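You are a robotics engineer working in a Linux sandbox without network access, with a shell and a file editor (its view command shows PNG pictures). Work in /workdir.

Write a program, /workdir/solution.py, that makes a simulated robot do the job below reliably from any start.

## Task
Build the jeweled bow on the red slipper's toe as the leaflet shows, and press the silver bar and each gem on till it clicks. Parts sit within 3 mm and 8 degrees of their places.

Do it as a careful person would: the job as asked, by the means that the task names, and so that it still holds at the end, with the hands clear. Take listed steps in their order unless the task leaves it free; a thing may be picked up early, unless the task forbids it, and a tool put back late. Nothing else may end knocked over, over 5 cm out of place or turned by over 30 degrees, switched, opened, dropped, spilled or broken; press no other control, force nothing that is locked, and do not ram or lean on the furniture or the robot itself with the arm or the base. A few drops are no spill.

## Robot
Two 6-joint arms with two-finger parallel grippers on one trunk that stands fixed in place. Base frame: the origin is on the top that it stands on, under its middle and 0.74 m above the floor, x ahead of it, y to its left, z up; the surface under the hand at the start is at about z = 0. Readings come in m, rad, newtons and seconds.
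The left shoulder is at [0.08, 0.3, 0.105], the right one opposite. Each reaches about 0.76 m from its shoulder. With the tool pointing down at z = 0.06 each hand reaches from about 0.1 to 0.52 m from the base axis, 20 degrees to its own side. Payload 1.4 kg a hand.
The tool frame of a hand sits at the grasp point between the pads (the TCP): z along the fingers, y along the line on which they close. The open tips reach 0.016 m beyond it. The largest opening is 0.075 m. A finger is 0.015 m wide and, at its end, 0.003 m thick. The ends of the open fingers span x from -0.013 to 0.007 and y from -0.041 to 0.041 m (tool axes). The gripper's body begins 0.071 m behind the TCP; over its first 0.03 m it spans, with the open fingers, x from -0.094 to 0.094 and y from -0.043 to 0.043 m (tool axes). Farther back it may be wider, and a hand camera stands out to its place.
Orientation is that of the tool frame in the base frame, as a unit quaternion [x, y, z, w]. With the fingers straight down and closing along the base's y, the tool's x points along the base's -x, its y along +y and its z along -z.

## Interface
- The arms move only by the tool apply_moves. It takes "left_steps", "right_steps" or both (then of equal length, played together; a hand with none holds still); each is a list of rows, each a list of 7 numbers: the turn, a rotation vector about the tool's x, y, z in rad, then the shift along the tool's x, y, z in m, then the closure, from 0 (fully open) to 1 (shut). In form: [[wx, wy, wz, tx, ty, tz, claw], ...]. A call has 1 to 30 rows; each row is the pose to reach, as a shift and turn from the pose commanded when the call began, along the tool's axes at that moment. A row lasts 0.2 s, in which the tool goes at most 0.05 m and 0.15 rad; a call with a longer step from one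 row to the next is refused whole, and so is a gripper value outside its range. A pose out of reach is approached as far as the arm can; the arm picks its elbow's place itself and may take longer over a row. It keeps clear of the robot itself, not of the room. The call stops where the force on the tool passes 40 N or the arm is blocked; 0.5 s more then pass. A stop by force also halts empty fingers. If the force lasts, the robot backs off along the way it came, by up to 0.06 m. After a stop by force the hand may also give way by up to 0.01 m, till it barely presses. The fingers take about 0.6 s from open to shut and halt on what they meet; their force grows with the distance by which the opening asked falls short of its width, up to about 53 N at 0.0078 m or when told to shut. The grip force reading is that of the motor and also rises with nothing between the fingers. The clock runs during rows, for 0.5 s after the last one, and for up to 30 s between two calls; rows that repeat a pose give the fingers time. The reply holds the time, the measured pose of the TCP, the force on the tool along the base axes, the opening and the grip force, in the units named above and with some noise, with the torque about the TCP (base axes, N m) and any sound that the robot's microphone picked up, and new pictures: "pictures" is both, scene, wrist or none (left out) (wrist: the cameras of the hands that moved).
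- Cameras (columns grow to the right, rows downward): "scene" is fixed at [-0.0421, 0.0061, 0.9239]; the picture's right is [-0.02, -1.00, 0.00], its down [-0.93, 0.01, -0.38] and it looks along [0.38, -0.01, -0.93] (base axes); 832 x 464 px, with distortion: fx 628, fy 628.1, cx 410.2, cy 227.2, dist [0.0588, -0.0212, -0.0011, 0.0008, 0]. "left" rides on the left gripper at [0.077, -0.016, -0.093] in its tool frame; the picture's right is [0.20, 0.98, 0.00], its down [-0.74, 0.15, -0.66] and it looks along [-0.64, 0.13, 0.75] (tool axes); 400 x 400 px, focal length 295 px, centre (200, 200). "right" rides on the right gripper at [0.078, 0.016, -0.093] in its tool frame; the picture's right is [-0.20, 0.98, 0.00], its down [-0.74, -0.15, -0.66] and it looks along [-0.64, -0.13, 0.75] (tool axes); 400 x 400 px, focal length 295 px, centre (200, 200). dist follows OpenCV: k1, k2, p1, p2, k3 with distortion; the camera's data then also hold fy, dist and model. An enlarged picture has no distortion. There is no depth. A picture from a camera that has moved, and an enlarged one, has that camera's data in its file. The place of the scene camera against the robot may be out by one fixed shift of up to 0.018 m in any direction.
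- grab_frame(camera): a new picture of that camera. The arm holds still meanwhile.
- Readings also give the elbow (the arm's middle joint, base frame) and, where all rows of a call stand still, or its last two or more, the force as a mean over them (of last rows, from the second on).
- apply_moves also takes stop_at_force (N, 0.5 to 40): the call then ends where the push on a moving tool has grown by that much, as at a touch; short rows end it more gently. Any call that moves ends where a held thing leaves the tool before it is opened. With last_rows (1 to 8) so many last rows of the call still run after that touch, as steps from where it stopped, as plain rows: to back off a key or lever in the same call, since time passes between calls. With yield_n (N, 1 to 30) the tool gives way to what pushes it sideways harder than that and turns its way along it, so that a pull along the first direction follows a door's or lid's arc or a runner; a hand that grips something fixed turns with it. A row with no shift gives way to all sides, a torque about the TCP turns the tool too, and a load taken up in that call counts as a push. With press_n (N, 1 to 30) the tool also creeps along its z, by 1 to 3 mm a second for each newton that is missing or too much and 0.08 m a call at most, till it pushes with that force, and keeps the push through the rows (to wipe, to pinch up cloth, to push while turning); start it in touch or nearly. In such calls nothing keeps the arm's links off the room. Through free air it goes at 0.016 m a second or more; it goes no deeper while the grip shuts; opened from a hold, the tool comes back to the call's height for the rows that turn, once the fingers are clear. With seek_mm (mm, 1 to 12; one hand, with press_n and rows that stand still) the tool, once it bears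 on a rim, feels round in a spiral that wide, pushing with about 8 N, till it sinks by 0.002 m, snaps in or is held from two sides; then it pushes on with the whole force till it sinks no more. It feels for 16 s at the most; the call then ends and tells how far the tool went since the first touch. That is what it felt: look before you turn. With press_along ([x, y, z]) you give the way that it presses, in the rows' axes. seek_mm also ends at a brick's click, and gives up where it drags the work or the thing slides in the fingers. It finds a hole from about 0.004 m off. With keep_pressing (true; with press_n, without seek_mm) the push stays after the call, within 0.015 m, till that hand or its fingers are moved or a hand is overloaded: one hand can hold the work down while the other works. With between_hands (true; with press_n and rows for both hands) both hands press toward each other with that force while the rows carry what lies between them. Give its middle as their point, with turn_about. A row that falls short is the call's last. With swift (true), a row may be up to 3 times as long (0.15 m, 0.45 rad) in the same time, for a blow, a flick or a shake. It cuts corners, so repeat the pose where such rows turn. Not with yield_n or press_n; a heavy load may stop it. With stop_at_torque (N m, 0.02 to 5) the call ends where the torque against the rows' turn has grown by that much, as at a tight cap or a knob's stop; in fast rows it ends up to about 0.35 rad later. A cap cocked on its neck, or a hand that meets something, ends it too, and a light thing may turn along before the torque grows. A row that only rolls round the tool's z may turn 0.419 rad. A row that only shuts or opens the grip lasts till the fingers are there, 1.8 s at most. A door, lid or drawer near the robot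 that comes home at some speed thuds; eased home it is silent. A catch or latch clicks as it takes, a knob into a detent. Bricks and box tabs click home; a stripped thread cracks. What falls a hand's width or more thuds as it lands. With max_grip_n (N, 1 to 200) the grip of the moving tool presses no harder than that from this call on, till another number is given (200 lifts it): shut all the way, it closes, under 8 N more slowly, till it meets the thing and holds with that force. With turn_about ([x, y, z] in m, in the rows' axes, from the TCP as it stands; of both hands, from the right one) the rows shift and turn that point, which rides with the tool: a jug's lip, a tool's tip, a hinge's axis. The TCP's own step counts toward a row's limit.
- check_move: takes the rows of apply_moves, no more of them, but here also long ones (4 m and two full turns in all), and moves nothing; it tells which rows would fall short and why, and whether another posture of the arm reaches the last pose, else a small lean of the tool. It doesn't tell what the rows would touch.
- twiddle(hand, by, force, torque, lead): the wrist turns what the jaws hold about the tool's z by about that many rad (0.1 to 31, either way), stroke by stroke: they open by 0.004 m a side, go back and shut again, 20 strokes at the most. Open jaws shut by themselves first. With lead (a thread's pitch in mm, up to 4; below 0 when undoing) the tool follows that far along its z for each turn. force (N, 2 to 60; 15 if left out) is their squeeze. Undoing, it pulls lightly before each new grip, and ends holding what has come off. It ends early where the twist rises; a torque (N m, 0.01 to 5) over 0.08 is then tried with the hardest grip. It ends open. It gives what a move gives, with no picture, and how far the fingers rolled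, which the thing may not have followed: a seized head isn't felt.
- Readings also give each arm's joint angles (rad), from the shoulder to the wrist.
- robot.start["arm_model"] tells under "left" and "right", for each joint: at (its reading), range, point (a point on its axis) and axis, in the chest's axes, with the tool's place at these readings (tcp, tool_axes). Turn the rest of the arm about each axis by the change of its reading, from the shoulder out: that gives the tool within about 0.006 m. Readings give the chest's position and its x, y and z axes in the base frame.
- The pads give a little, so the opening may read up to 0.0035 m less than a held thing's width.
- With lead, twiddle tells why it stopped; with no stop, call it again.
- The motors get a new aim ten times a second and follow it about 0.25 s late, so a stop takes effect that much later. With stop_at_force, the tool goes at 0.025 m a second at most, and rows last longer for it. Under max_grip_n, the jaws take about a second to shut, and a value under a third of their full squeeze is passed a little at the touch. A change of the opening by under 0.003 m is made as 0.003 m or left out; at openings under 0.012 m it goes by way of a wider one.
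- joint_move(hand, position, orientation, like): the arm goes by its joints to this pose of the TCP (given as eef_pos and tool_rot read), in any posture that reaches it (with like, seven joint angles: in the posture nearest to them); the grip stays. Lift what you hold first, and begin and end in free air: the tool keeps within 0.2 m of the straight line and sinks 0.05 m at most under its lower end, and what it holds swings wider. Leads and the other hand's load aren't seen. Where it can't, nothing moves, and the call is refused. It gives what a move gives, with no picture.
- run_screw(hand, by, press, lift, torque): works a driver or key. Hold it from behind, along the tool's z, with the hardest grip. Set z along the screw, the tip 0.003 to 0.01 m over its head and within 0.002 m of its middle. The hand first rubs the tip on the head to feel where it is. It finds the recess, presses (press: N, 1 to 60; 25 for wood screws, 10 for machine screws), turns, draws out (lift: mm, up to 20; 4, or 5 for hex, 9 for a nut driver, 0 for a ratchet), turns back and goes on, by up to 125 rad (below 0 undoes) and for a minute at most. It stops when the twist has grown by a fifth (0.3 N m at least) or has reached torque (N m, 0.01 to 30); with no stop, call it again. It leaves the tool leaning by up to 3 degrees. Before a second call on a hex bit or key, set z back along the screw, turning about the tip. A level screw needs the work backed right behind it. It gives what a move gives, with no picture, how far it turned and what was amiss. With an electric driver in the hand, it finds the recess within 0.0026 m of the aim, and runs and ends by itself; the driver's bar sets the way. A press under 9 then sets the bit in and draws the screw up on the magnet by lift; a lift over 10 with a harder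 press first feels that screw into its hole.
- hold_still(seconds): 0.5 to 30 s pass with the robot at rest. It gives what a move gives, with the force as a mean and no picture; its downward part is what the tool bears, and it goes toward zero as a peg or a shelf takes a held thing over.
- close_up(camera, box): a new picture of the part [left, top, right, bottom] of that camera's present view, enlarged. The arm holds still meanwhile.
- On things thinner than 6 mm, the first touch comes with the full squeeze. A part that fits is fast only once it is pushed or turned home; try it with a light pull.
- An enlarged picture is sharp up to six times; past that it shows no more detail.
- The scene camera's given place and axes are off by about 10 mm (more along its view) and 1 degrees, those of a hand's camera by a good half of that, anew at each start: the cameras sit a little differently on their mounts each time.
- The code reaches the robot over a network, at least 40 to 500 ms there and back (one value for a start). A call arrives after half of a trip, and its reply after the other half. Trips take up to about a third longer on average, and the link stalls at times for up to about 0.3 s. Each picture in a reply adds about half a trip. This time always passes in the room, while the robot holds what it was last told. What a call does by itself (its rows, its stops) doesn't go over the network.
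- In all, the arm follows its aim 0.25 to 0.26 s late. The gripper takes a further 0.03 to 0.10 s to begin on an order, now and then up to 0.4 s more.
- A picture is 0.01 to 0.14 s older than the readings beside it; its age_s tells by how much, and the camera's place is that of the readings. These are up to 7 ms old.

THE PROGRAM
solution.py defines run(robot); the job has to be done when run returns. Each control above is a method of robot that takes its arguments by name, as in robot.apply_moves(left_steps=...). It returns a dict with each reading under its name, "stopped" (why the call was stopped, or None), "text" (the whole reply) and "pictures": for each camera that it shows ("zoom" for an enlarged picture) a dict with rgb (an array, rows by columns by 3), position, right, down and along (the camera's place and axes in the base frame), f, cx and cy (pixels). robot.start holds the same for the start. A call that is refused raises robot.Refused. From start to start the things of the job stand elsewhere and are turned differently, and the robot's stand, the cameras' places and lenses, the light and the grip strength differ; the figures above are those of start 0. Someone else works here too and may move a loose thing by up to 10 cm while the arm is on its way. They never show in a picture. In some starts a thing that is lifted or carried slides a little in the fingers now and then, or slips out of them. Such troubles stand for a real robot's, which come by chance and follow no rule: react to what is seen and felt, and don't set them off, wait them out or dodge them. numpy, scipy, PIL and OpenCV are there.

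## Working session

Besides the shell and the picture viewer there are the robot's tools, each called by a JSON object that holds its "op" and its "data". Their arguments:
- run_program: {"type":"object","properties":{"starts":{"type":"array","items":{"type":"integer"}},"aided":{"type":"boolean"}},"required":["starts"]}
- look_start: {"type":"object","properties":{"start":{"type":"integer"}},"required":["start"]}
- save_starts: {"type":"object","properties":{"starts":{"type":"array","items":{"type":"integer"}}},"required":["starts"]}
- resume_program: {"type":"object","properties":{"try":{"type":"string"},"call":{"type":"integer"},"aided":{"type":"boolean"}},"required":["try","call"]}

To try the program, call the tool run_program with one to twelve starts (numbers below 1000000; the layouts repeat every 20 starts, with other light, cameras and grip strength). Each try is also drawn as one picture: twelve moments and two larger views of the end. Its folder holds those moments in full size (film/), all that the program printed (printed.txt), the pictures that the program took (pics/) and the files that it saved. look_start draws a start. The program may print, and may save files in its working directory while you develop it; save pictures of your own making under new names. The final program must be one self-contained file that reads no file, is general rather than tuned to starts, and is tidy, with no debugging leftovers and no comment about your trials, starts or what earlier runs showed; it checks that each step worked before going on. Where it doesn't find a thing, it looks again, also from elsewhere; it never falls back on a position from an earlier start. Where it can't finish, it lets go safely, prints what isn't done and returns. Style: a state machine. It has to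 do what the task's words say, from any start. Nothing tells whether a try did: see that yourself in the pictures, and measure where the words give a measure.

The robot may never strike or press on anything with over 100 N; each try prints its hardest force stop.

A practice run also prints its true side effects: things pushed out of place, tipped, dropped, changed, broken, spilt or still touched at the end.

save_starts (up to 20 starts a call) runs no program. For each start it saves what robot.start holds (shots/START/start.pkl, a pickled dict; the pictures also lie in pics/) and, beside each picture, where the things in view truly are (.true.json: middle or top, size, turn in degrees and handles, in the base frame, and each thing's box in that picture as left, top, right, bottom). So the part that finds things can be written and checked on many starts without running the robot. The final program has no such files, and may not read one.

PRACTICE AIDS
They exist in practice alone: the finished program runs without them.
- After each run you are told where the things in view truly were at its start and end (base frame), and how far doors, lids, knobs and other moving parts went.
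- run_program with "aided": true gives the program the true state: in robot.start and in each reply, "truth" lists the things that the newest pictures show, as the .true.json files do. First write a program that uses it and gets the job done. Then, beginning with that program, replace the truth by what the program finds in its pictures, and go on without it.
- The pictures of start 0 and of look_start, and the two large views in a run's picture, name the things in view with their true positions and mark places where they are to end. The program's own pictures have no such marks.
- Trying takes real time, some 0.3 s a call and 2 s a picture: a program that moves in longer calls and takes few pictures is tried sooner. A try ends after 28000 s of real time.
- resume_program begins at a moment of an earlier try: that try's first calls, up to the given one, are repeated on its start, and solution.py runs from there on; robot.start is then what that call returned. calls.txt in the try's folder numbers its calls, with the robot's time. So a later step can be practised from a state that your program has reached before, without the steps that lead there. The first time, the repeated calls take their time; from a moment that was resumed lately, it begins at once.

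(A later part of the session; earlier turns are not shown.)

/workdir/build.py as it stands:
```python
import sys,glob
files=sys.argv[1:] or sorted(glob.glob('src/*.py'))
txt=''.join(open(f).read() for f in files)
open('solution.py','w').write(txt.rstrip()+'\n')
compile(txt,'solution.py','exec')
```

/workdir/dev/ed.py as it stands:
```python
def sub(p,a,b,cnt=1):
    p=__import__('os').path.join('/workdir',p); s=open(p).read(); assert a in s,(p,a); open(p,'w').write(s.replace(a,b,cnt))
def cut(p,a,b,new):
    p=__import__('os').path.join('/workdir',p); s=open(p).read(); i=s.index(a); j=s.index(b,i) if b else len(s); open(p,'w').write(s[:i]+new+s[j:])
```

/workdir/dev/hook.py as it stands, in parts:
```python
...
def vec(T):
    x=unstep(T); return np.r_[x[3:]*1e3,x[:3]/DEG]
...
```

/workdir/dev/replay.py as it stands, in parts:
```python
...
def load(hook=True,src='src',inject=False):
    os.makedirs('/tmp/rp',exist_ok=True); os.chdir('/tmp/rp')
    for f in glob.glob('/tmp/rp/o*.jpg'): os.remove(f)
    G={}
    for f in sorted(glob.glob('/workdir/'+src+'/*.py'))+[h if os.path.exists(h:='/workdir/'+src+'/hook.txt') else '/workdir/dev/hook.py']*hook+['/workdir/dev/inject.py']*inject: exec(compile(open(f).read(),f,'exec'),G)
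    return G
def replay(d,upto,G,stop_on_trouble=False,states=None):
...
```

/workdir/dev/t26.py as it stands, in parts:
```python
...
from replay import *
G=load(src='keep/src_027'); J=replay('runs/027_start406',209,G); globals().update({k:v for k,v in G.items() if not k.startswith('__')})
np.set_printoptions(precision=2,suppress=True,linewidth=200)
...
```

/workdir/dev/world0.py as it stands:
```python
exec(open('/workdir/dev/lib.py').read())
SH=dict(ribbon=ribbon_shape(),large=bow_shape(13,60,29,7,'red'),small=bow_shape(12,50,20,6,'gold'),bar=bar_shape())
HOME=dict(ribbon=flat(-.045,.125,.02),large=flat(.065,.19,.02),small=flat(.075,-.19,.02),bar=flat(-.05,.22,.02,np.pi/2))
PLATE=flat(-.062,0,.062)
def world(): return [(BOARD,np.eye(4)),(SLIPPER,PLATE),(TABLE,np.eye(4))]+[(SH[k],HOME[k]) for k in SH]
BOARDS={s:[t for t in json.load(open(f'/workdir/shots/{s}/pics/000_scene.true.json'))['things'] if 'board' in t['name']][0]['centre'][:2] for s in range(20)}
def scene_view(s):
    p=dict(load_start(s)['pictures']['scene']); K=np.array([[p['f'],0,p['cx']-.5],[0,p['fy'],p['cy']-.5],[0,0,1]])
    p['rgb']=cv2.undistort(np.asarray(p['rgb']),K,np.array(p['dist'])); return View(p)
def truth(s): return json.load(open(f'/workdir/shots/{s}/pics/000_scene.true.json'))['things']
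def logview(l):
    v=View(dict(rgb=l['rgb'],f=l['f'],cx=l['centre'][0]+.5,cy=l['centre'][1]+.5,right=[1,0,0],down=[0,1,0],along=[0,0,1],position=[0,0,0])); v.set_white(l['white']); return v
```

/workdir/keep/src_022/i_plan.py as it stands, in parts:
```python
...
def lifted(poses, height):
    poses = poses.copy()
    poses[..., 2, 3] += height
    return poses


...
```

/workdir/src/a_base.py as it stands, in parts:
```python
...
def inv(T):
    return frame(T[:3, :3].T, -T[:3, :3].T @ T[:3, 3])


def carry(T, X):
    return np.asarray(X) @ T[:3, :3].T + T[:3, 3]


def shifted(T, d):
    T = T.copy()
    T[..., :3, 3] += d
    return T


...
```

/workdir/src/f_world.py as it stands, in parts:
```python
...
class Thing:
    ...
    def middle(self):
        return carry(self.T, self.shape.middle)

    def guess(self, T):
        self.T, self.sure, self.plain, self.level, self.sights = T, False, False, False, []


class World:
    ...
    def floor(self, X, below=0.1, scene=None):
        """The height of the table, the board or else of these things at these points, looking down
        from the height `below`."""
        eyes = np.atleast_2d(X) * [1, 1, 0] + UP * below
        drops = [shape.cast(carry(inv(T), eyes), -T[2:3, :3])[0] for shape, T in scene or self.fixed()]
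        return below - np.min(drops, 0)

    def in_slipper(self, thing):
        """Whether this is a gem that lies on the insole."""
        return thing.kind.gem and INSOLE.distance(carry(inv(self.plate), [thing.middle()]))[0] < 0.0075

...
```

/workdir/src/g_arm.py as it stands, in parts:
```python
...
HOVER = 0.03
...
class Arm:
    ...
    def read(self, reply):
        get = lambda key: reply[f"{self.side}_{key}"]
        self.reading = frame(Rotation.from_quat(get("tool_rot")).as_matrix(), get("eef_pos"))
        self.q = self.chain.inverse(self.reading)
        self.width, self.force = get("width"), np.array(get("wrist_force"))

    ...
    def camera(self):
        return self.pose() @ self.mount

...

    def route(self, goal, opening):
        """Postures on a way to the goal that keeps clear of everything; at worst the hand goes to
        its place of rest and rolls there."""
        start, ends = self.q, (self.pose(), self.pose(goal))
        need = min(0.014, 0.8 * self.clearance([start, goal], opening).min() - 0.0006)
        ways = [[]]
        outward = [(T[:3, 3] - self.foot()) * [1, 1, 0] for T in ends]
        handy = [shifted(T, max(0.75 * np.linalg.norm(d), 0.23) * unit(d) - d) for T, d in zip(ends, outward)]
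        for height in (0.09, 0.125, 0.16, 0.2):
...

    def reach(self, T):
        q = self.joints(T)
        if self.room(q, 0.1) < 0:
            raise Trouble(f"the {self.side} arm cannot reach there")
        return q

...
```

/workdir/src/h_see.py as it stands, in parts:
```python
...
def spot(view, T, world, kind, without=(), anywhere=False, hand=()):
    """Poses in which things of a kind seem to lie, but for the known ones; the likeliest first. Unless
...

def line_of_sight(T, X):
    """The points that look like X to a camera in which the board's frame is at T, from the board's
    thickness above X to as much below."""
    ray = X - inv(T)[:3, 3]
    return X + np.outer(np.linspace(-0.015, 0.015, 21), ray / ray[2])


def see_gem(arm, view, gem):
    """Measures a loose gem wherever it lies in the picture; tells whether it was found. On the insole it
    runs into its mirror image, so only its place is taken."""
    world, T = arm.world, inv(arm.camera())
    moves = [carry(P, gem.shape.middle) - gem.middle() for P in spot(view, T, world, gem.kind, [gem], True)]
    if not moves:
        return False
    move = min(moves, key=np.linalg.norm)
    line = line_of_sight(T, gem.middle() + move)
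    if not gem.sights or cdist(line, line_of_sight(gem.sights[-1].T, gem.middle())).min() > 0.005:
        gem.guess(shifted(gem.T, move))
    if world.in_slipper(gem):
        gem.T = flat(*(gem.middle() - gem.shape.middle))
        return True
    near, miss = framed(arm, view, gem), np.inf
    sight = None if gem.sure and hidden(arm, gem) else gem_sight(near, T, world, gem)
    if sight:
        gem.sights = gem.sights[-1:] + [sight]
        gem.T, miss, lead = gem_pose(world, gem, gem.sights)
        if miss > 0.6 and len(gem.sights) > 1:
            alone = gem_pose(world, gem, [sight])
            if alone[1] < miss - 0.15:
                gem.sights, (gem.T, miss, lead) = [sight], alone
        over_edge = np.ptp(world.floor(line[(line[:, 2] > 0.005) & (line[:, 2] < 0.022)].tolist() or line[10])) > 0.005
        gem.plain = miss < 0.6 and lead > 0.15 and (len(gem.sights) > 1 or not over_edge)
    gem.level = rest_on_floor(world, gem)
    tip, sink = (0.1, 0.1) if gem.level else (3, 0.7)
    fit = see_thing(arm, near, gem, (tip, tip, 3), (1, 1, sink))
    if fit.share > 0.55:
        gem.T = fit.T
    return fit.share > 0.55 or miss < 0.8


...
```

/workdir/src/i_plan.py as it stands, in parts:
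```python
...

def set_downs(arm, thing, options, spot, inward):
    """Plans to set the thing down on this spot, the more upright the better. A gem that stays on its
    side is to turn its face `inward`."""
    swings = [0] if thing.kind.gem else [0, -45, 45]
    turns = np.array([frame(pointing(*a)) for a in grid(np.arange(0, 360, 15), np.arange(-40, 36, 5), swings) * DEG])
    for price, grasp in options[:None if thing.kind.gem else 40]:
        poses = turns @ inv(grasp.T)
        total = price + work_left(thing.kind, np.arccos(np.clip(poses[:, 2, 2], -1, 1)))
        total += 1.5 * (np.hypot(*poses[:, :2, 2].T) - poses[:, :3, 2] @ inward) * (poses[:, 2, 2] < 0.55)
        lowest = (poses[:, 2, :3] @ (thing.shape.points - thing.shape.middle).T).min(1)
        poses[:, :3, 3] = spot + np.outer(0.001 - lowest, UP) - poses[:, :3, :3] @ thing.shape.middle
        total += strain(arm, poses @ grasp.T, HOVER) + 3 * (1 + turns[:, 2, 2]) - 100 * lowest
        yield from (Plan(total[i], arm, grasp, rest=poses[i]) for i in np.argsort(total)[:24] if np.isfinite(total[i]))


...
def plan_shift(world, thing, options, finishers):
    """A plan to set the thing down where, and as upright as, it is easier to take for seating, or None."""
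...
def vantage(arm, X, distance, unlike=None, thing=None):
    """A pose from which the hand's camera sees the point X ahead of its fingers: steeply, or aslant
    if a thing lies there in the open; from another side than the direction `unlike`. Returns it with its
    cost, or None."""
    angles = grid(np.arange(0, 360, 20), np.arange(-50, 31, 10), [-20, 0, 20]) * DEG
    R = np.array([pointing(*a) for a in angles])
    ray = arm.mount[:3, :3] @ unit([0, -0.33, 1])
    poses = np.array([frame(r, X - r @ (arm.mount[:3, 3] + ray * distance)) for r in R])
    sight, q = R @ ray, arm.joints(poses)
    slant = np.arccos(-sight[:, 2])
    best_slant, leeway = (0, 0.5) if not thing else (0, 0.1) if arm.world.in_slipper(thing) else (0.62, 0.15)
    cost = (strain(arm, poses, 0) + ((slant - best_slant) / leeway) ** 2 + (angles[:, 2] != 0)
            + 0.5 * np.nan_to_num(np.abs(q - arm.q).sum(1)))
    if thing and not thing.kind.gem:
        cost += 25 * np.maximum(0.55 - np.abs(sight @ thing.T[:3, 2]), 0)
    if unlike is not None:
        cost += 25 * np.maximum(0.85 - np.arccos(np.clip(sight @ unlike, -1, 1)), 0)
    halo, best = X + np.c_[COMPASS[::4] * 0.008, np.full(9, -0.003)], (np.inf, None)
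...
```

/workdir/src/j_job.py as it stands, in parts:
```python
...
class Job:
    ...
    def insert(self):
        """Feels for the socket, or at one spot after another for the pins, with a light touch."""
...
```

```bash
cd /workdir && cat > /tmp/e2.py <<'EOF'
exec(open('/workdir/dev/ed.py').read())
cut('src/h_see.py','def line_of_sight(','    if world.in_slipper(gem):\n        gem.T = flat','''def line_of_sight(T, X):
    """Points that look like X to a camera in which the board's frame is at T, a little above and below X."""
    ray = X - inv(T)[:3, 3]
    return X + np.outer(np.linspace(-0.015, 0.015, 21), ray / ray[2])


def follow_gem(world, gem, T, X):
    """Takes a gem to X, where it seems to lie, or to where this line of sight crosses the last one.
    Tells whether it could as well lie at another height, as it may by the board's edge."""
    line = line_of_sight(T, X)
    if not gem.sights:
        gem.guess(shifted(gem.T, X - gem.middle()))
    elif cdist(line, [gem.middle()]).min() > 0.0055:
        gaps = cdist(line, line_of_sight(gem.sights[-1].T, gem.middle())).min(1)
        if gaps.min() < 0.003:
            gem.T = shifted(gem.T, line[gaps.argmin()] - gem.middle())
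        else:
            gem.guess(shifted(gem.T, X - gem.middle()))
    lying = np.abs(line[:, 2] - world.floor(line) - 0.0065) < 0.002
    return np.any(np.abs(line[lying, 2] - X[2]) > 0.008)


def see_gem(arm, view, gem):
    """Measures a loose gem wherever it lies in the picture; tells whether it was found. On the insole it
    runs into its mirror image, so only its place is taken."""
    world, T = arm.world, inv(arm.camera())
    places = [carry(P, gem.shape.middle) for P in spot(view, T, world, gem.kind, [gem], True)]
    if not places:
        return False
    doubtful = follow_gem(world, gem, T, min(places, key=lambda X: np.linalg.norm(X - gem.middle())))
''')
sub('src/h_see.py','''        over_edge = np.ptp(world.floor(line[(line[:, 2] > 0.005) & (line[:, 2] < 0.022)].tolist() or line[10])) > 0.005
        gem.plain = miss < 0.6 and lead > 0.15 and (len(gem.sights) > 1 or not over_edge)
''','''        gem.plain = miss < 0.6 and lead > 0.15 and (len(gem.sights) > 1 or not doubtful)
''')
EOF
python3 /tmp/e2.py && cat dev/ed.py && cat dev/hook.py | head -150
```

```text
def sub(p,a,b,cnt=1):
    p=__import__('os').path.join('/workdir',p); s=open(p).read(); assert a in s,(p,a); open(p,'w').write(s.replace(a,b,cnt))
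def cut(p,a,b,new):
    p=__import__('os').path.join('/workdir',p); s=open(p).read(); i=s.index(a); j=s.index(b,i) if b else len(s); open(p,'w').write(s[:i]+new+s[j:])

# ---- dev hooks
import pickle, time, sys, traceback
from PIL import Image
np.set_printoptions(precision=2,suppress=True,linewidth=200)
LOG=[]; COUNT=[0]; OUT=open('trace.txt','w'); JOB=[None]; TRUTH={}; NCALL=[0]; NOW=[0]; NPIC=[0]
def say(*a):
    print(*a,file=OUT,flush=True)
def pose(x,y,z,yaw=0,lean=0,roll=0):
    return flat(x,y,z,yaw*DEG)@frame(DOWN)@step([roll*DEG,lean*DEG,0,0,0,0])
def vec(T):
    x=unstep(T); return np.r_[x[3:]*1e3,x[:3]/DEG]
def dv(A,B):
    return np.r_[(A[:3,3]-B[:3,3])*1e3,rotvec(A[:3,:3]@B[:3,:3].T)/DEG]
def save():
    pickle.dump(LOG,open('log.pkl','wb')); pickle.dump(MEAS,open('meas.pkl','wb')); pickle.dump(SIGHTS,open('sights.pkl','wb'))
def overlay(fit,tag):
    ims=[]
    for l in fit.outlines:
        im=cv2.resize(np.clip(l.view.rgb,0,255).astype(np.uint8),None,fx=1.5,fy=1.5,interpolation=cv2.INTER_CUBIC)
        for p,g in zip(l.edge-l.n*l.miss[:,None],l.good): cv2.circle(im,tuple(np.round((p+.5)*1.5-.5).astype(int)),1,(0,255,0) if g else (255,0,255),-1)
        ims.append(im)
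    COUNT[0]+=1; keep_measure(tag)
    if not ims: ims=[np.clip(LAST[1][0][0].rgb,0,255).astype(np.uint8)]
    Image.fromarray(np.hstack(ims)).save('o%03d_%s.jpg'%(COUNT[0],tag),quality=85)
    return COUNT[0]
_measure=measure
LAST=[None]
def measure(*a,**k):
    f=_measure(*a,**k); LAST[0]=f; LAST[1:]=[a,k,f.T.copy()]; return f
NAMES={id(v):k for k,v in dict(INSOLE=INSOLE,BOARD=BOARD,TABLE=TABLE,SLIPPER=SLIPPER,LEAFLET=LEAFLET,PALM=PALM,F0=FINGERS[0],F1=FINGERS[1],RIBBON=RIBBON.shape,LARGE_BOW=LARGE_BOW.shape,SMALL_BOW=SMALL_BOW.shape,BAR=BAR.shape,RED_GEM=RED_GEM.shape,GREEN_GEM=GREEN_GEM.shape,BLUE_GEM=BLUE_GEM.shape).items()}
MEAS={}; SIGHTS=[]
def keep_measure(tag):
    a,k,out=LAST[1:]; nm=lambda L:[(NAMES[id(s)],T) for s,T in L]
    MEAS[COUNT[0]]=dict(tag=tag,views=[dict(rgb=v.rgb.astype(np.uint8),f=v.f,centre=v.centre,white=v.white) for v in a[0]],T=a[1],prior=a[2],parts=nm(a[3]),others=nm(a[4]) if len(a)>4 else [],k=k,out=out,
        cams={x.side:x.camera() for x in JOB[0].arms},things=[(t.T,t.sure,t.seated) for t in JOB[0].world.things],plate=JOB[0].world.plate,leaflet=JOB[0].world.leaflet)
_look=Arm.look
def look(self,*a,**k):
    before=self.pose(); v=_look(self,*a,**k); f=LAST[0]; after=self.pose()
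    say('   look o%03d %s %.2f %d'%(overlay(f,'look'),self.side,f.share,f.points),'moved',dv(after,before),'' if v.located else 'NOT LOCATED')
    return v
Arm.look=look
_see_thing=see_thing
_hunt_part=hunt_part; HUNT=[0]
def hunt_part(*a):
    t=time.process_time(); T=_hunt_part(*a); th=a[2]; say('   hunt',len(th.sights),'%.2f'%match(th.sights,T[None])[0],carry(T,th.shape.middle)*1e3,'z',T[:3,2],'%.1fs'%(time.process_time()-t)); return T
_hunt_bar=hunt_bar
def hunt_bar(*a):
    HUNT[0]=1; t=time.process_time(); T=_hunt_bar(*a); HUNT[0]=0; say('   hunt bar',vec(T),'%.1fs'%(time.process_time()-t)); return T
def see_thing(arm,view,thing,*a,**k):
    f=_see_thing(arm,view,thing,*a,**k)
    if HUNT[0]: return f
    say('   thing o%03d %s %.2f %d'%(overlay(f,'thing'),thing.kind.name,f.share,f.points),'moved',dv(f.T,thing.T),'at',carry(f.T,thing.shape.middle)*1e3,'tilt %.0f yaw %.0f'%(tilt_of(f.T)/DEG,yaw_of(f.T)/DEG)); return f
_see_held=see_held
def see_held(arm,*a,**k):
    f=_see_held(arm,*a,**k); say('   held o%03d %.2f %d'%(overlay(f,'held'),f.share,f.points),'moved',dv(f.T,arm.grip),'at',f.T[:3,3]*1e3); return f
_see_stack=see_stack
def see_stack(arm,*a,**k):
    f=_see_stack(arm,*a,**k); say('   stack o%03d %.2f %d'%(overlay(f,'stack'),f.share,f.points),'plate',vec(f.T)[[0,1,5]]); return f
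_gem_pose=gem_pose
def gem_pose(world,gem,sights):
    SIGHTS.append(dict(n=NCALL[0],kind=gem.kind.name,T=gem.T,sights=[(dict(f=s.view.f,centre=s.view.centre,rgb=s.view.rgb.astype(np.uint8),white=s.view.white),s.T,s.reach) for s in sights[-1:]]))
    T,miss,lead=_gem_pose(world,gem,sights); say('   gem_pose',gem.kind.name,len(sights),'mid',carry(T,gem.shape.middle)*1e3,'tilt %.0f'%(tilt_of(T)/DEG),'az %.0f'%(np.arctan2(T[1,2],T[0,2])/DEG),'miss %.2f lead %.2f'%(miss,lead)); return T,miss,lead
_plan_move=plan_move
def plan_move(world,arms,thing,seat):
    t=time.process_time(); p=_plan_move(world,arms,thing,seat); T=thing.T@p.grasp.T
    say('   plan %s cost %.1f'%(p.arm.side,p.cost),'tool x',T[:3,0],'z',T[:3,2],'open %.0f'%(p.grasp.opening*1e3),'seat x %s'%(seat@p.turn@p.grasp.T)[:3,0] if p.rest is None else 'rest %s tilt %.0f'%(p.rest[:3,3]*1e3,tilt_of(p.rest)/DEG),'%.1fs'%(time.process_time()-t)); return p
def _wrap_move(name):
    f=getattr(Arm,name)
    def g(self,T,*a,**k):
        r=f(self,T,*a,**k); say('   %s #%d %s to'%(name,NCALL[0],self.side[0]),T[:3,3]*1e3,'off',dv(self.pose(),T),'F',self.force,'w %.1f'%(self.width*1e3),r['stopped'] or ''); return r
    setattr(Arm,name,g)
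for _n in ('travel','line','settle'): _wrap_move(_n)
_play=Arm.play; PRESSING=[None]
def play(self,*a,**k):
    r=_play(self,*a,**k)
    if PRESSING[0] is not None: say('     push #%d'%NCALL[0],dv(self.pose(),PRESSING[0]),'F',self.force,'w %.1f'%(self.width*1e3),r['stopped'] or '',r.get('heard') or '')
    elif r.get('heard') or r['stopped']: say('   #%d HEARD'%NCALL[0],r.get('heard'),'STOPPED',r['stopped'],'w %.1f'%(self.width*1e3))
    return r
Arm.play=play
_press=Arm.press
def press(self,*a):
    PRESSING[0]=self.pose()
    try: return _press(self,*a)
    finally: PRESSING[0]=None
Arm.press=press
_feel=Arm.feel
def feel(self,T,X):
    _feel(self,T,X); say('   feel #%d'%NCALL[0],dv(self.pose(),T),'F',self.force)
Arm.feel=feel
_notice=Job.notice
def notice(self,*a,**k):
    before=[t.T is None for t in self.world.things]; _notice(self,*a,**k)
    for t,b in zip(self.world.things,before):
        if b and t.T is not None: say('   noticed',t.kind.name,t.middle()*1e3)
Job.notice=notice
class Spy:
    def __init__(self,robot): self._r=robot; self.start=robot.start; self.Refused=robot.Refused
    def __getattr__(self,name):
        f=getattr(self._r,name)
        def g(**k):
            NCALL[0]+=1
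            r=f(**k); e=dict(call=name,args=k,n=NCALL[0],reply={a:b for a,b in r.items() if a!='pictures'})
            J=JOB[0]; NOW[0]=r.get('t',NOW[0]); NPIC[0]+=len(r.get('pictures') or {})
            if J and J.arms: e['aim']={a.side:a.aim for a in J.arms}
            LOG.append(e)
            if r.get('pictures'): e['pictures']={c:dict(p,rgb=cv2.imencode('.png',np.asarray(p['rgb'],np.uint8)[...,::-1],[cv2.IMWRITE_PNG_COMPRESSION,1])[1].tobytes()) for c,p in r['pictures'].items()}
            if 'short' in r.get('text',''): say('   #%d SHORT'%NCALL[0],[l for l in r['text'].split('\n') if 'short' in l])
            return r
        return g
def _wrap_state(name):
    f=getattr(Job,name)
    def g(self,*a,**k):
        if name not in('choose','advance'): say('%s step %d #%d t %.0f'%(name.upper(),self.step,NCALL[0],NOW[0]))
        try: return f(self,*a,**k)
        except Exception as e:
            say('  !!',repr(e))
            if not isinstance(e,Trouble): say(traceback.format_exc())
            raise
    g.__name__=name
    setattr(Job,name,g)
for _n in 'survey inspect choose search locate think approach pick set_down bring align insert lower press examine retry release check tamp advance recover finish'.split():
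    if hasattr(Job,_n): _wrap_state(_n)
def run(robot):
    J=JOB[0]=Job(Spy(robot)); t0=time.time(); pickle.dump(dict(robot.start),open('start.pkl','wb'))
    try: J.run()
    finally:
        for t in J.world.things: say(t.kind.name,t.seated,None if t.T is None else t.middle()*1e3)
        say('END step',J.step,'calls',NCALL[0],'pics',NPIC[0],'t',NOW[0],'cpu %.0f'%time.process_time(),'real %.0f'%(time.time()-t0)); save()
```

```bash
cd /workdir && nproc && python3 build.py src/*.py dev/hook.py && (for s in 0 2 6 10 4 13 15 17; do (OMP_NUM_THREADS=1 OPENBLAS_NUM_THREADS=1 python3 dev/t8.py $s > /tmp/t8_$s.txt 2>&1 &) ; done; sleep 75; cat /tmp/t8_{0,2,6,10,4,13,15,17}.txt | cut -c1-190)
```

```text
2
layout 0 [0.36, 0.01]
  ribbon     ( -65  125 t  0) vLR | l c2.0 lean0 1.0s
  large bow  (  65  190 t  0) vLR | l c2.7 lean0 1.1s
  small bow  (  75 -190 t  0) vLR | r c3.0 lean10 1.1s
  silver bar ( -50  220 t  0) vL- | l c0.9 lean0 0.7s
  red gem    (   1  -71 t  0) vLR | l c0.7 lean10 1.2s
  green gem  (-135 -282 t  0) v-R | r c0.7 lean10 1.9s
  green gem  ( -93 -169 t  0) vLR | r c0.7 lean10 8.3s
  blue gem   ( 117 -262 t  0) vLR | r c0.7 lean10 1.6s
  blue gem   ( 111   65 t  0) vLR | l c0.7 lean10 1.0s
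/workdir/dev/t8.py:34: RuntimeWarning: invalid value encountered in arccos
  out+=' | %s c%.1f lean%.0f %.1fs'%(p.arm.side[0],p.cost,np.arccos(-T[2,2])/DEG,time.time()-t)
layout 2 [0.36, 0.21]
  ribbon     ( -65  125 t  0) vL- | l c1.4 lean0 0.8s
  large bow  (  65  190 t  0) vL- | l c2.0 lean0 1.4s
  small bow  (  75 -190 t  0) vLR | l c3.0 lean10 0.7s
  silver bar ( -50  220 t  0) vL- | l c0.2 lean0 0.6s
  red gem    (  49   76 t  0) vL- | l c0.0 lean0 0.9s
  green gem  ( -67 -252 t  0) vLR | l c0.0 lean0 3.5s
  green gem  ( -34 -276 t  0) vLR | l c0.0 leannan 1.9s
  blue gem   (-127 -229 t 90) vLR | l c25.5 lean15 3.8s ->(-70 -155 t95) | l c3.0 lean40 4.2s ->(-70 -155 t10) | l c0.0 lean0 2.1s
  missing blue gem
/workdir/dev/t8.py:34: RuntimeWarning: invalid value encountered in arccos
  out+=' | %s c%.1f lean%.0f %.1fs'%(p.arm.side[0],p.cost,np.arccos(-T[2,2])/DEG,time.time()-t)
layout 6 [0.31, 0.06]
  ribbon     ( -65  125 t  0) vLR | l c1.4 lean0 1.0s
  large bow  (  65  190 t  0) vL- | l c2.0 lean0 1.3s
  small bow  (  75 -190 t  0) vLR | r c3.0 lean10 0.8s
  silver bar ( -50  220 t  0) vL- | l c0.2 lean0 0.7s
  red gem    (  58 -112 t  0) vLR | l c0.7 lean10 0.6s
  green gem  (-118 -186 t  0) vLR | l c0.7 lean10 4.4s
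  green gem  (  33 -256 t  0) vLR | r c0.7 lean10 4.4s
  blue gem   (-128 -120 t 90) vLR | r c23.5 lean15 4.2s ->(-30 -175 t95) | r c3.1 lean40 3.9s ->(-30 -175 t15) | l c0.1 leannan 0.7s
  blue gem   (  91  107 t  0) vL- | l c0.1 lean0 1.1s
/workdir/dev/t8.py:34: RuntimeWarning: invalid value encountered in arccos
  out+=' | %s c%.1f lean%.0f %.1fs'%(p.arm.side[0],p.cost,np.arccos(-T[2,2])/DEG,time.time()-t)
layout 10 [0.36, 0.21]
  ribbon     ( -65  125 t  0) vL- | l c1.4 lean0 0.9s
  large bow  (  65  190 t  0) vL- | l c2.0 lean0 1.5s
  small bow  (  75 -190 t  0) vLR | l c3.0 lean10 0.7s
  silver bar ( -50  220 t  0) vL- | l c0.2 lean0 0.6s
  red gem    (  36 -108 t  0) vLR | l c0.0 lean0 0.8s
  green gem  (  79 -279 t  0) vLR | l c2.8 lean20 1.8s
  green gem  ( -31 -331 t  0) vLR | l c3.8 lean20 9.9s
  blue gem   (-127 -203 t  0) vLR | l c2.5 leannan 2.4s
  blue gem   ( -47 -107 t  0) vLR | l c0.0 lean0 3.5s
/workdir/dev/t8.py:34: RuntimeWarning: invalid value encountered in arccos
  out+=' | %s c%.1f lean%.0f %.1fs'%(p.arm.side[0],p.cost,np.arccos(-T[2,2])/DEG,time.time()-t)
layout 4 [0.36, 0.31]
  ribbon     ( -65  125 t  0) vL- | l c1.4 lean0 0.9s
  large bow  (  65  190 t  0) vL- | l c2.0 lean0 1.2s
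  small bow  (  75 -190 t  0) vLR | l c2.0 lean0 1.3s
  silver bar ( -50  220 t  0) vL- | l c0.2 lean0 0.7s
  red gem    ( 136 -164 t180) vLR | l c27.4 lean40 2.3s ->(-30 -175 t105) | l c3.0 lean40 3.2s ->(-30 -175 t15) | l c0.0 leannan 0.5s
  green gem  (-129 -180 t  0) vLR | l c2.4 lean10 2.2s
  green gem  (   3 -274 t  0) vLR | l c0.0 lean0 3.4s
  blue gem   (  61 -266 t  0) vLR | l c0.0 lean0 1.7s
  blue gem   (  44   80 t  0) vL- | l c0.0 lean0 3.0s
/workdir/dev/t8.py:34: RuntimeWarning: invalid value encountered in arccos
  out+=' | %s c%.1f lean%.0f %.1fs'%(p.arm.side[0],p.cost,np.arccos(-T[2,2])/DEG,time.time()-t)
layout 13 [0.36, 0.21]
  ribbon     ( -65  125 t  0) vL- | l c1.4 lean0 0.8s
  large bow  (  65  190 t  0) vL- | l c2.0 lean0 1.5s
  small bow  (  75 -190 t  0) vLR | l c3.0 lean10 0.7s
  silver bar ( -50  220 t  0) vL- | l c0.2 lean0 0.6s
  red gem    (  -9 -179 t  0) vLR | l c0.0 lean0 1.1s
  green gem  (  29 -235 t  0) vLR | l c0.0 lean0 2.1s
  green gem  (  42 -339 t  0) vLR | l c6.2 lean30 1.5s
  blue gem   (-135 -271 t  0) vLR | l c0.0 lean0 2.1s
  blue gem   ( 151  -87 t143) vLR | r c38.8 lean37 4.6s ->(-70 -195 t140) | r c24.2 lean40 8.2s ->(-70 -195 t100) | l c3.5 lean40 1.8s ->(-70 -155 t15) | l c0.0 leannan 0.5s
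/workdir/dev/t8.py:34: RuntimeWarning: invalid value encountered in arccos
  out+=' | %s c%.1f lean%.0f %.1fs'%(p.arm.side[0],p.cost,np.arccos(-T[2,2])/DEG,time.time()-t)
layout 15 [0.31, 0.31]
  ribbon     ( -65  125 t  0) vL- | l c1.4 lean0 1.0s
  large bow  (  65  190 t  0) vL- | l c2.0 lean0 1.0s
  small bow  (  75 -190 t  0) vLR | l c2.0 lean0 1.3s
  silver bar ( -50  220 t  0) vL- | l c0.2 lean0 0.8s
  red gem    ( 148  -59 t180) vLR | l c58.1 lean20 1.9s ->(-30 -135 t125) | l c7.6 lean30 2.7s ->(-30 -135 t25) | l c0.0 leannan 0.6s
  green gem  (-109 -132 t 23) vLR | l c0.0 lean23 2.3s
  green gem  ( -99  -91 t 23) vLR | l c0.0 lean23 2.7s
  blue gem   ( -73 -203 t  0) vLR | l c0.0 lean0 3.6s
  blue gem   ( 141  171 t180) vL- | l c25.3 lean40 3.4s ->(-70 -215 t105) | l c3.1 lean40 2.2s ->(-70 -235 t15) | l c0.0 leannan 0.8s
/workdir/dev/t8.py:34: RuntimeWarning: invalid value encountered in arccos
  out+=' | %s c%.1f lean%.0f %.1fs'%(p.arm.side[0],p.cost,np.arccos(-T[2,2])/DEG,time.time()-t)
layout 17 [0.36, 0.31]
  ribbon     ( -65  125 t  0) vL- | l c1.4 lean0 0.9s
  large bow  (  65  190 t  0) vL- | l c2.0 lean0 1.2s
  small bow  (  75 -190 t  0) vLR | l c2.0 lean0 1.3s
  silver bar ( -50  220 t  0) vL- | l c0.2 lean0 0.7s
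  red gem    ( -29  -82 t  0) vLR | l c0.0 lean0 0.9s
  green gem  (  66 -335 t  0) vLR | l c0.3 lean0 1.5s
  green gem  (-103 -138 t  0) vLR | l c0.0 lean0 3.1s
  blue gem   (  13 -302 t 92) vLR | l c21.4 lean15 3.6s ->(-50 -155 t95) | l c3.1 lean40 3.7s ->(-50 -155 t15) | l c0.0 leannan 1.7s
  blue gem   (   5   74 t  0) vL- | l c0.0 lean0 2.9s
```

```bash
cd /workdir && cat > dev/t27.py <<'EOF'
# old state, new planner
import sys; sys.path.insert(0,'/workdir/dev')
from replay import *
G=load(src='keep/src_027'); J=replay('runs/027_start406',209,G)
s=open('/workdir/src/i_plan.py').read(); exec(s[s.index('def set_downs'):s.index('def plan_move')],G)
import textwrap
s=open('/workdir/src/g_arm.py').read(); exec(textwrap.dedent(s[s.index('    def route'):s.index('    def reach')]),G); G['Arm'].route=G['route']
globals().update({k:v for k,v in G.items() if not k.startswith('__')})
a=J.plan.arm; thing=J.thing; world=J.world
t=time.time(); print(a.route(a.reach(lifted(J.plan.rest@inv(a.grip),HOVER)),a.width),time.time()-t)
t=time.time(); p=plan_shift(world,thing,{a:[(0,J.plan.grasp)]},[a]); print(p and (p.cost,vec(p.rest)),time.time()-t)
EOF
python3 dev/t27.py 2>&1 | tail
```

```text
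Setback: no hand can take the green gem where it lies
Setback: the left arm has no free way
[array([1.48, 0.43, 1.67, 1.08, 2.26, 1.63]), array([1.48, 0.38, 1.4 , 1.4 , 2.26, 1.63]), array([ 0.01, -0.03,  1.57,  1.46,  1.56,  1.63]), array([ 0.01, -0.03,  1.57,  1.46,  1.56, -1.72]), array([ 1.45,  0.32,  1.66,  1.09,  2.16, -1.72]), array([ 1.45,  0.39,  1.81,  0.87,  2.17, -1.72])] 2.766078472137451
(np.float64(7.058267991271707), array([ 50.55, 107.06,  14.32,  19.22,  11.1 , -89.  ])) 0.5335896015167236
```

```bash
cd /workdir && python3 - <<'EOF'
exec(open('/workdir/dev/ed.py').read())
sub('src/i_plan.py','slant = np.arccos(-sight[:, 2])','slant = np.arccos(np.clip(-sight[:, 2], -1, 1))')
EOF
cat > dev/t28.py <<'EOF'
import sys; sys.path.insert(0,'/workdir/dev')
from replay import *
G=load(); J=replay(sys.argv[1],int(sys.argv[2]),G); print('step',J.step,G['NCALL'])
EOF
timeout 500 python3 dev/t28.py runs/027_start400 232; grep -n -A22 'LOCATE step 8' /tmp/rp/trace.txt | cut -c1-170 | head -40; python3 build.py src/*.py dev/hook.py
```

```text
DIVERGED at 202 apply_moves check_move
step 8 [202]
288:LOCATE step 8 #193 t 464
289-   travel #194 l to [-54.52 286.76 191.8 ] off [ 2.73 -1.4   0.14 -0.13 -0.36 -0.86] F [ 3.2 -0.7  2.1] w 20.4 
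290-   travel #195 r to [ 128.5  -269.95   74.64] off [-5.23 -5.49  3.72 -0.09  0.17 -0.17] F [-6.9 -0.3 -1.2] w 50.4 
291-   look o066 right 0.93 153 moved [ 0.74  1.33  0.17 -0.   -0.    0.08] 
292-   gem_pose blue gem 1 mid [ 124.77 -262.66    6.25] tilt 0 az 0 miss 0.43 lead 0.30
293-   thing o067 blue gem 0.81 89 moved [-0.23 -0.12  0.69 -0.25  2.5   2.45] at [ 124.82 -262.75    6.94] tilt 3 yaw 15
294-   travel #197 r to [ 115.75 -273.49   63.97] off [ 1.67  4.67 -4.11  0.51  0.04  0.9 ] F [5.4 0.8 0.7] w 50.4 
295-   look o068 right 0.93 186 moved [-0.45  1.5   0.11  0.11  0.21  0.1 ] 
296-   gem_pose blue gem 2 mid [ 117.06 -262.18   18.18] tilt 0 az 0 miss 0.23 lead 0.39
297-   thing o069 blue gem 0.94 196 moved [-0.15 -0.31  0.01  0.02 -0.    0.1 ] at [ 116.91 -262.49   17.86] tilt 0 yaw 15
298-THINK step 8 #198 t 479
299-   plan right cost 0.7 tool x [ 0.   -0.98 -0.17] z [-0.    0.17 -0.98] open 23 seat x [ 0.02 -0.98 -0.17] 1.1s
300-APPROACH step 8 #198 t 479
301-   travel #200 r to [ 116.91 -265.28   62.95] off [ -3.77  -2.72   1.55  -0.36   0.09 -30.61] F [-2.5 -1.3 -1.1] w 22.2 
302-   look o070 right 0.94 206 moved [ 0.44 -1.04 -1.    0.02  0.05 -0.31] 
303-   gem_pose blue gem 2 mid [ 116.83 -261.85   18.4 ] tilt 0 az 0 miss 0.21 lead 0.43
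304-   thing o071 blue gem 0.90 174 moved [ 0.09  0.53  0.01 -0.01  0.02  0.33] at [ 116.92 -261.31   17.86] tilt 0 yaw 15
```

```bash
cd /workdir && cp -r src keep/src_028 && cp dev/hook.py keep/src_028/hook.txt
```

```text
(no output)
```

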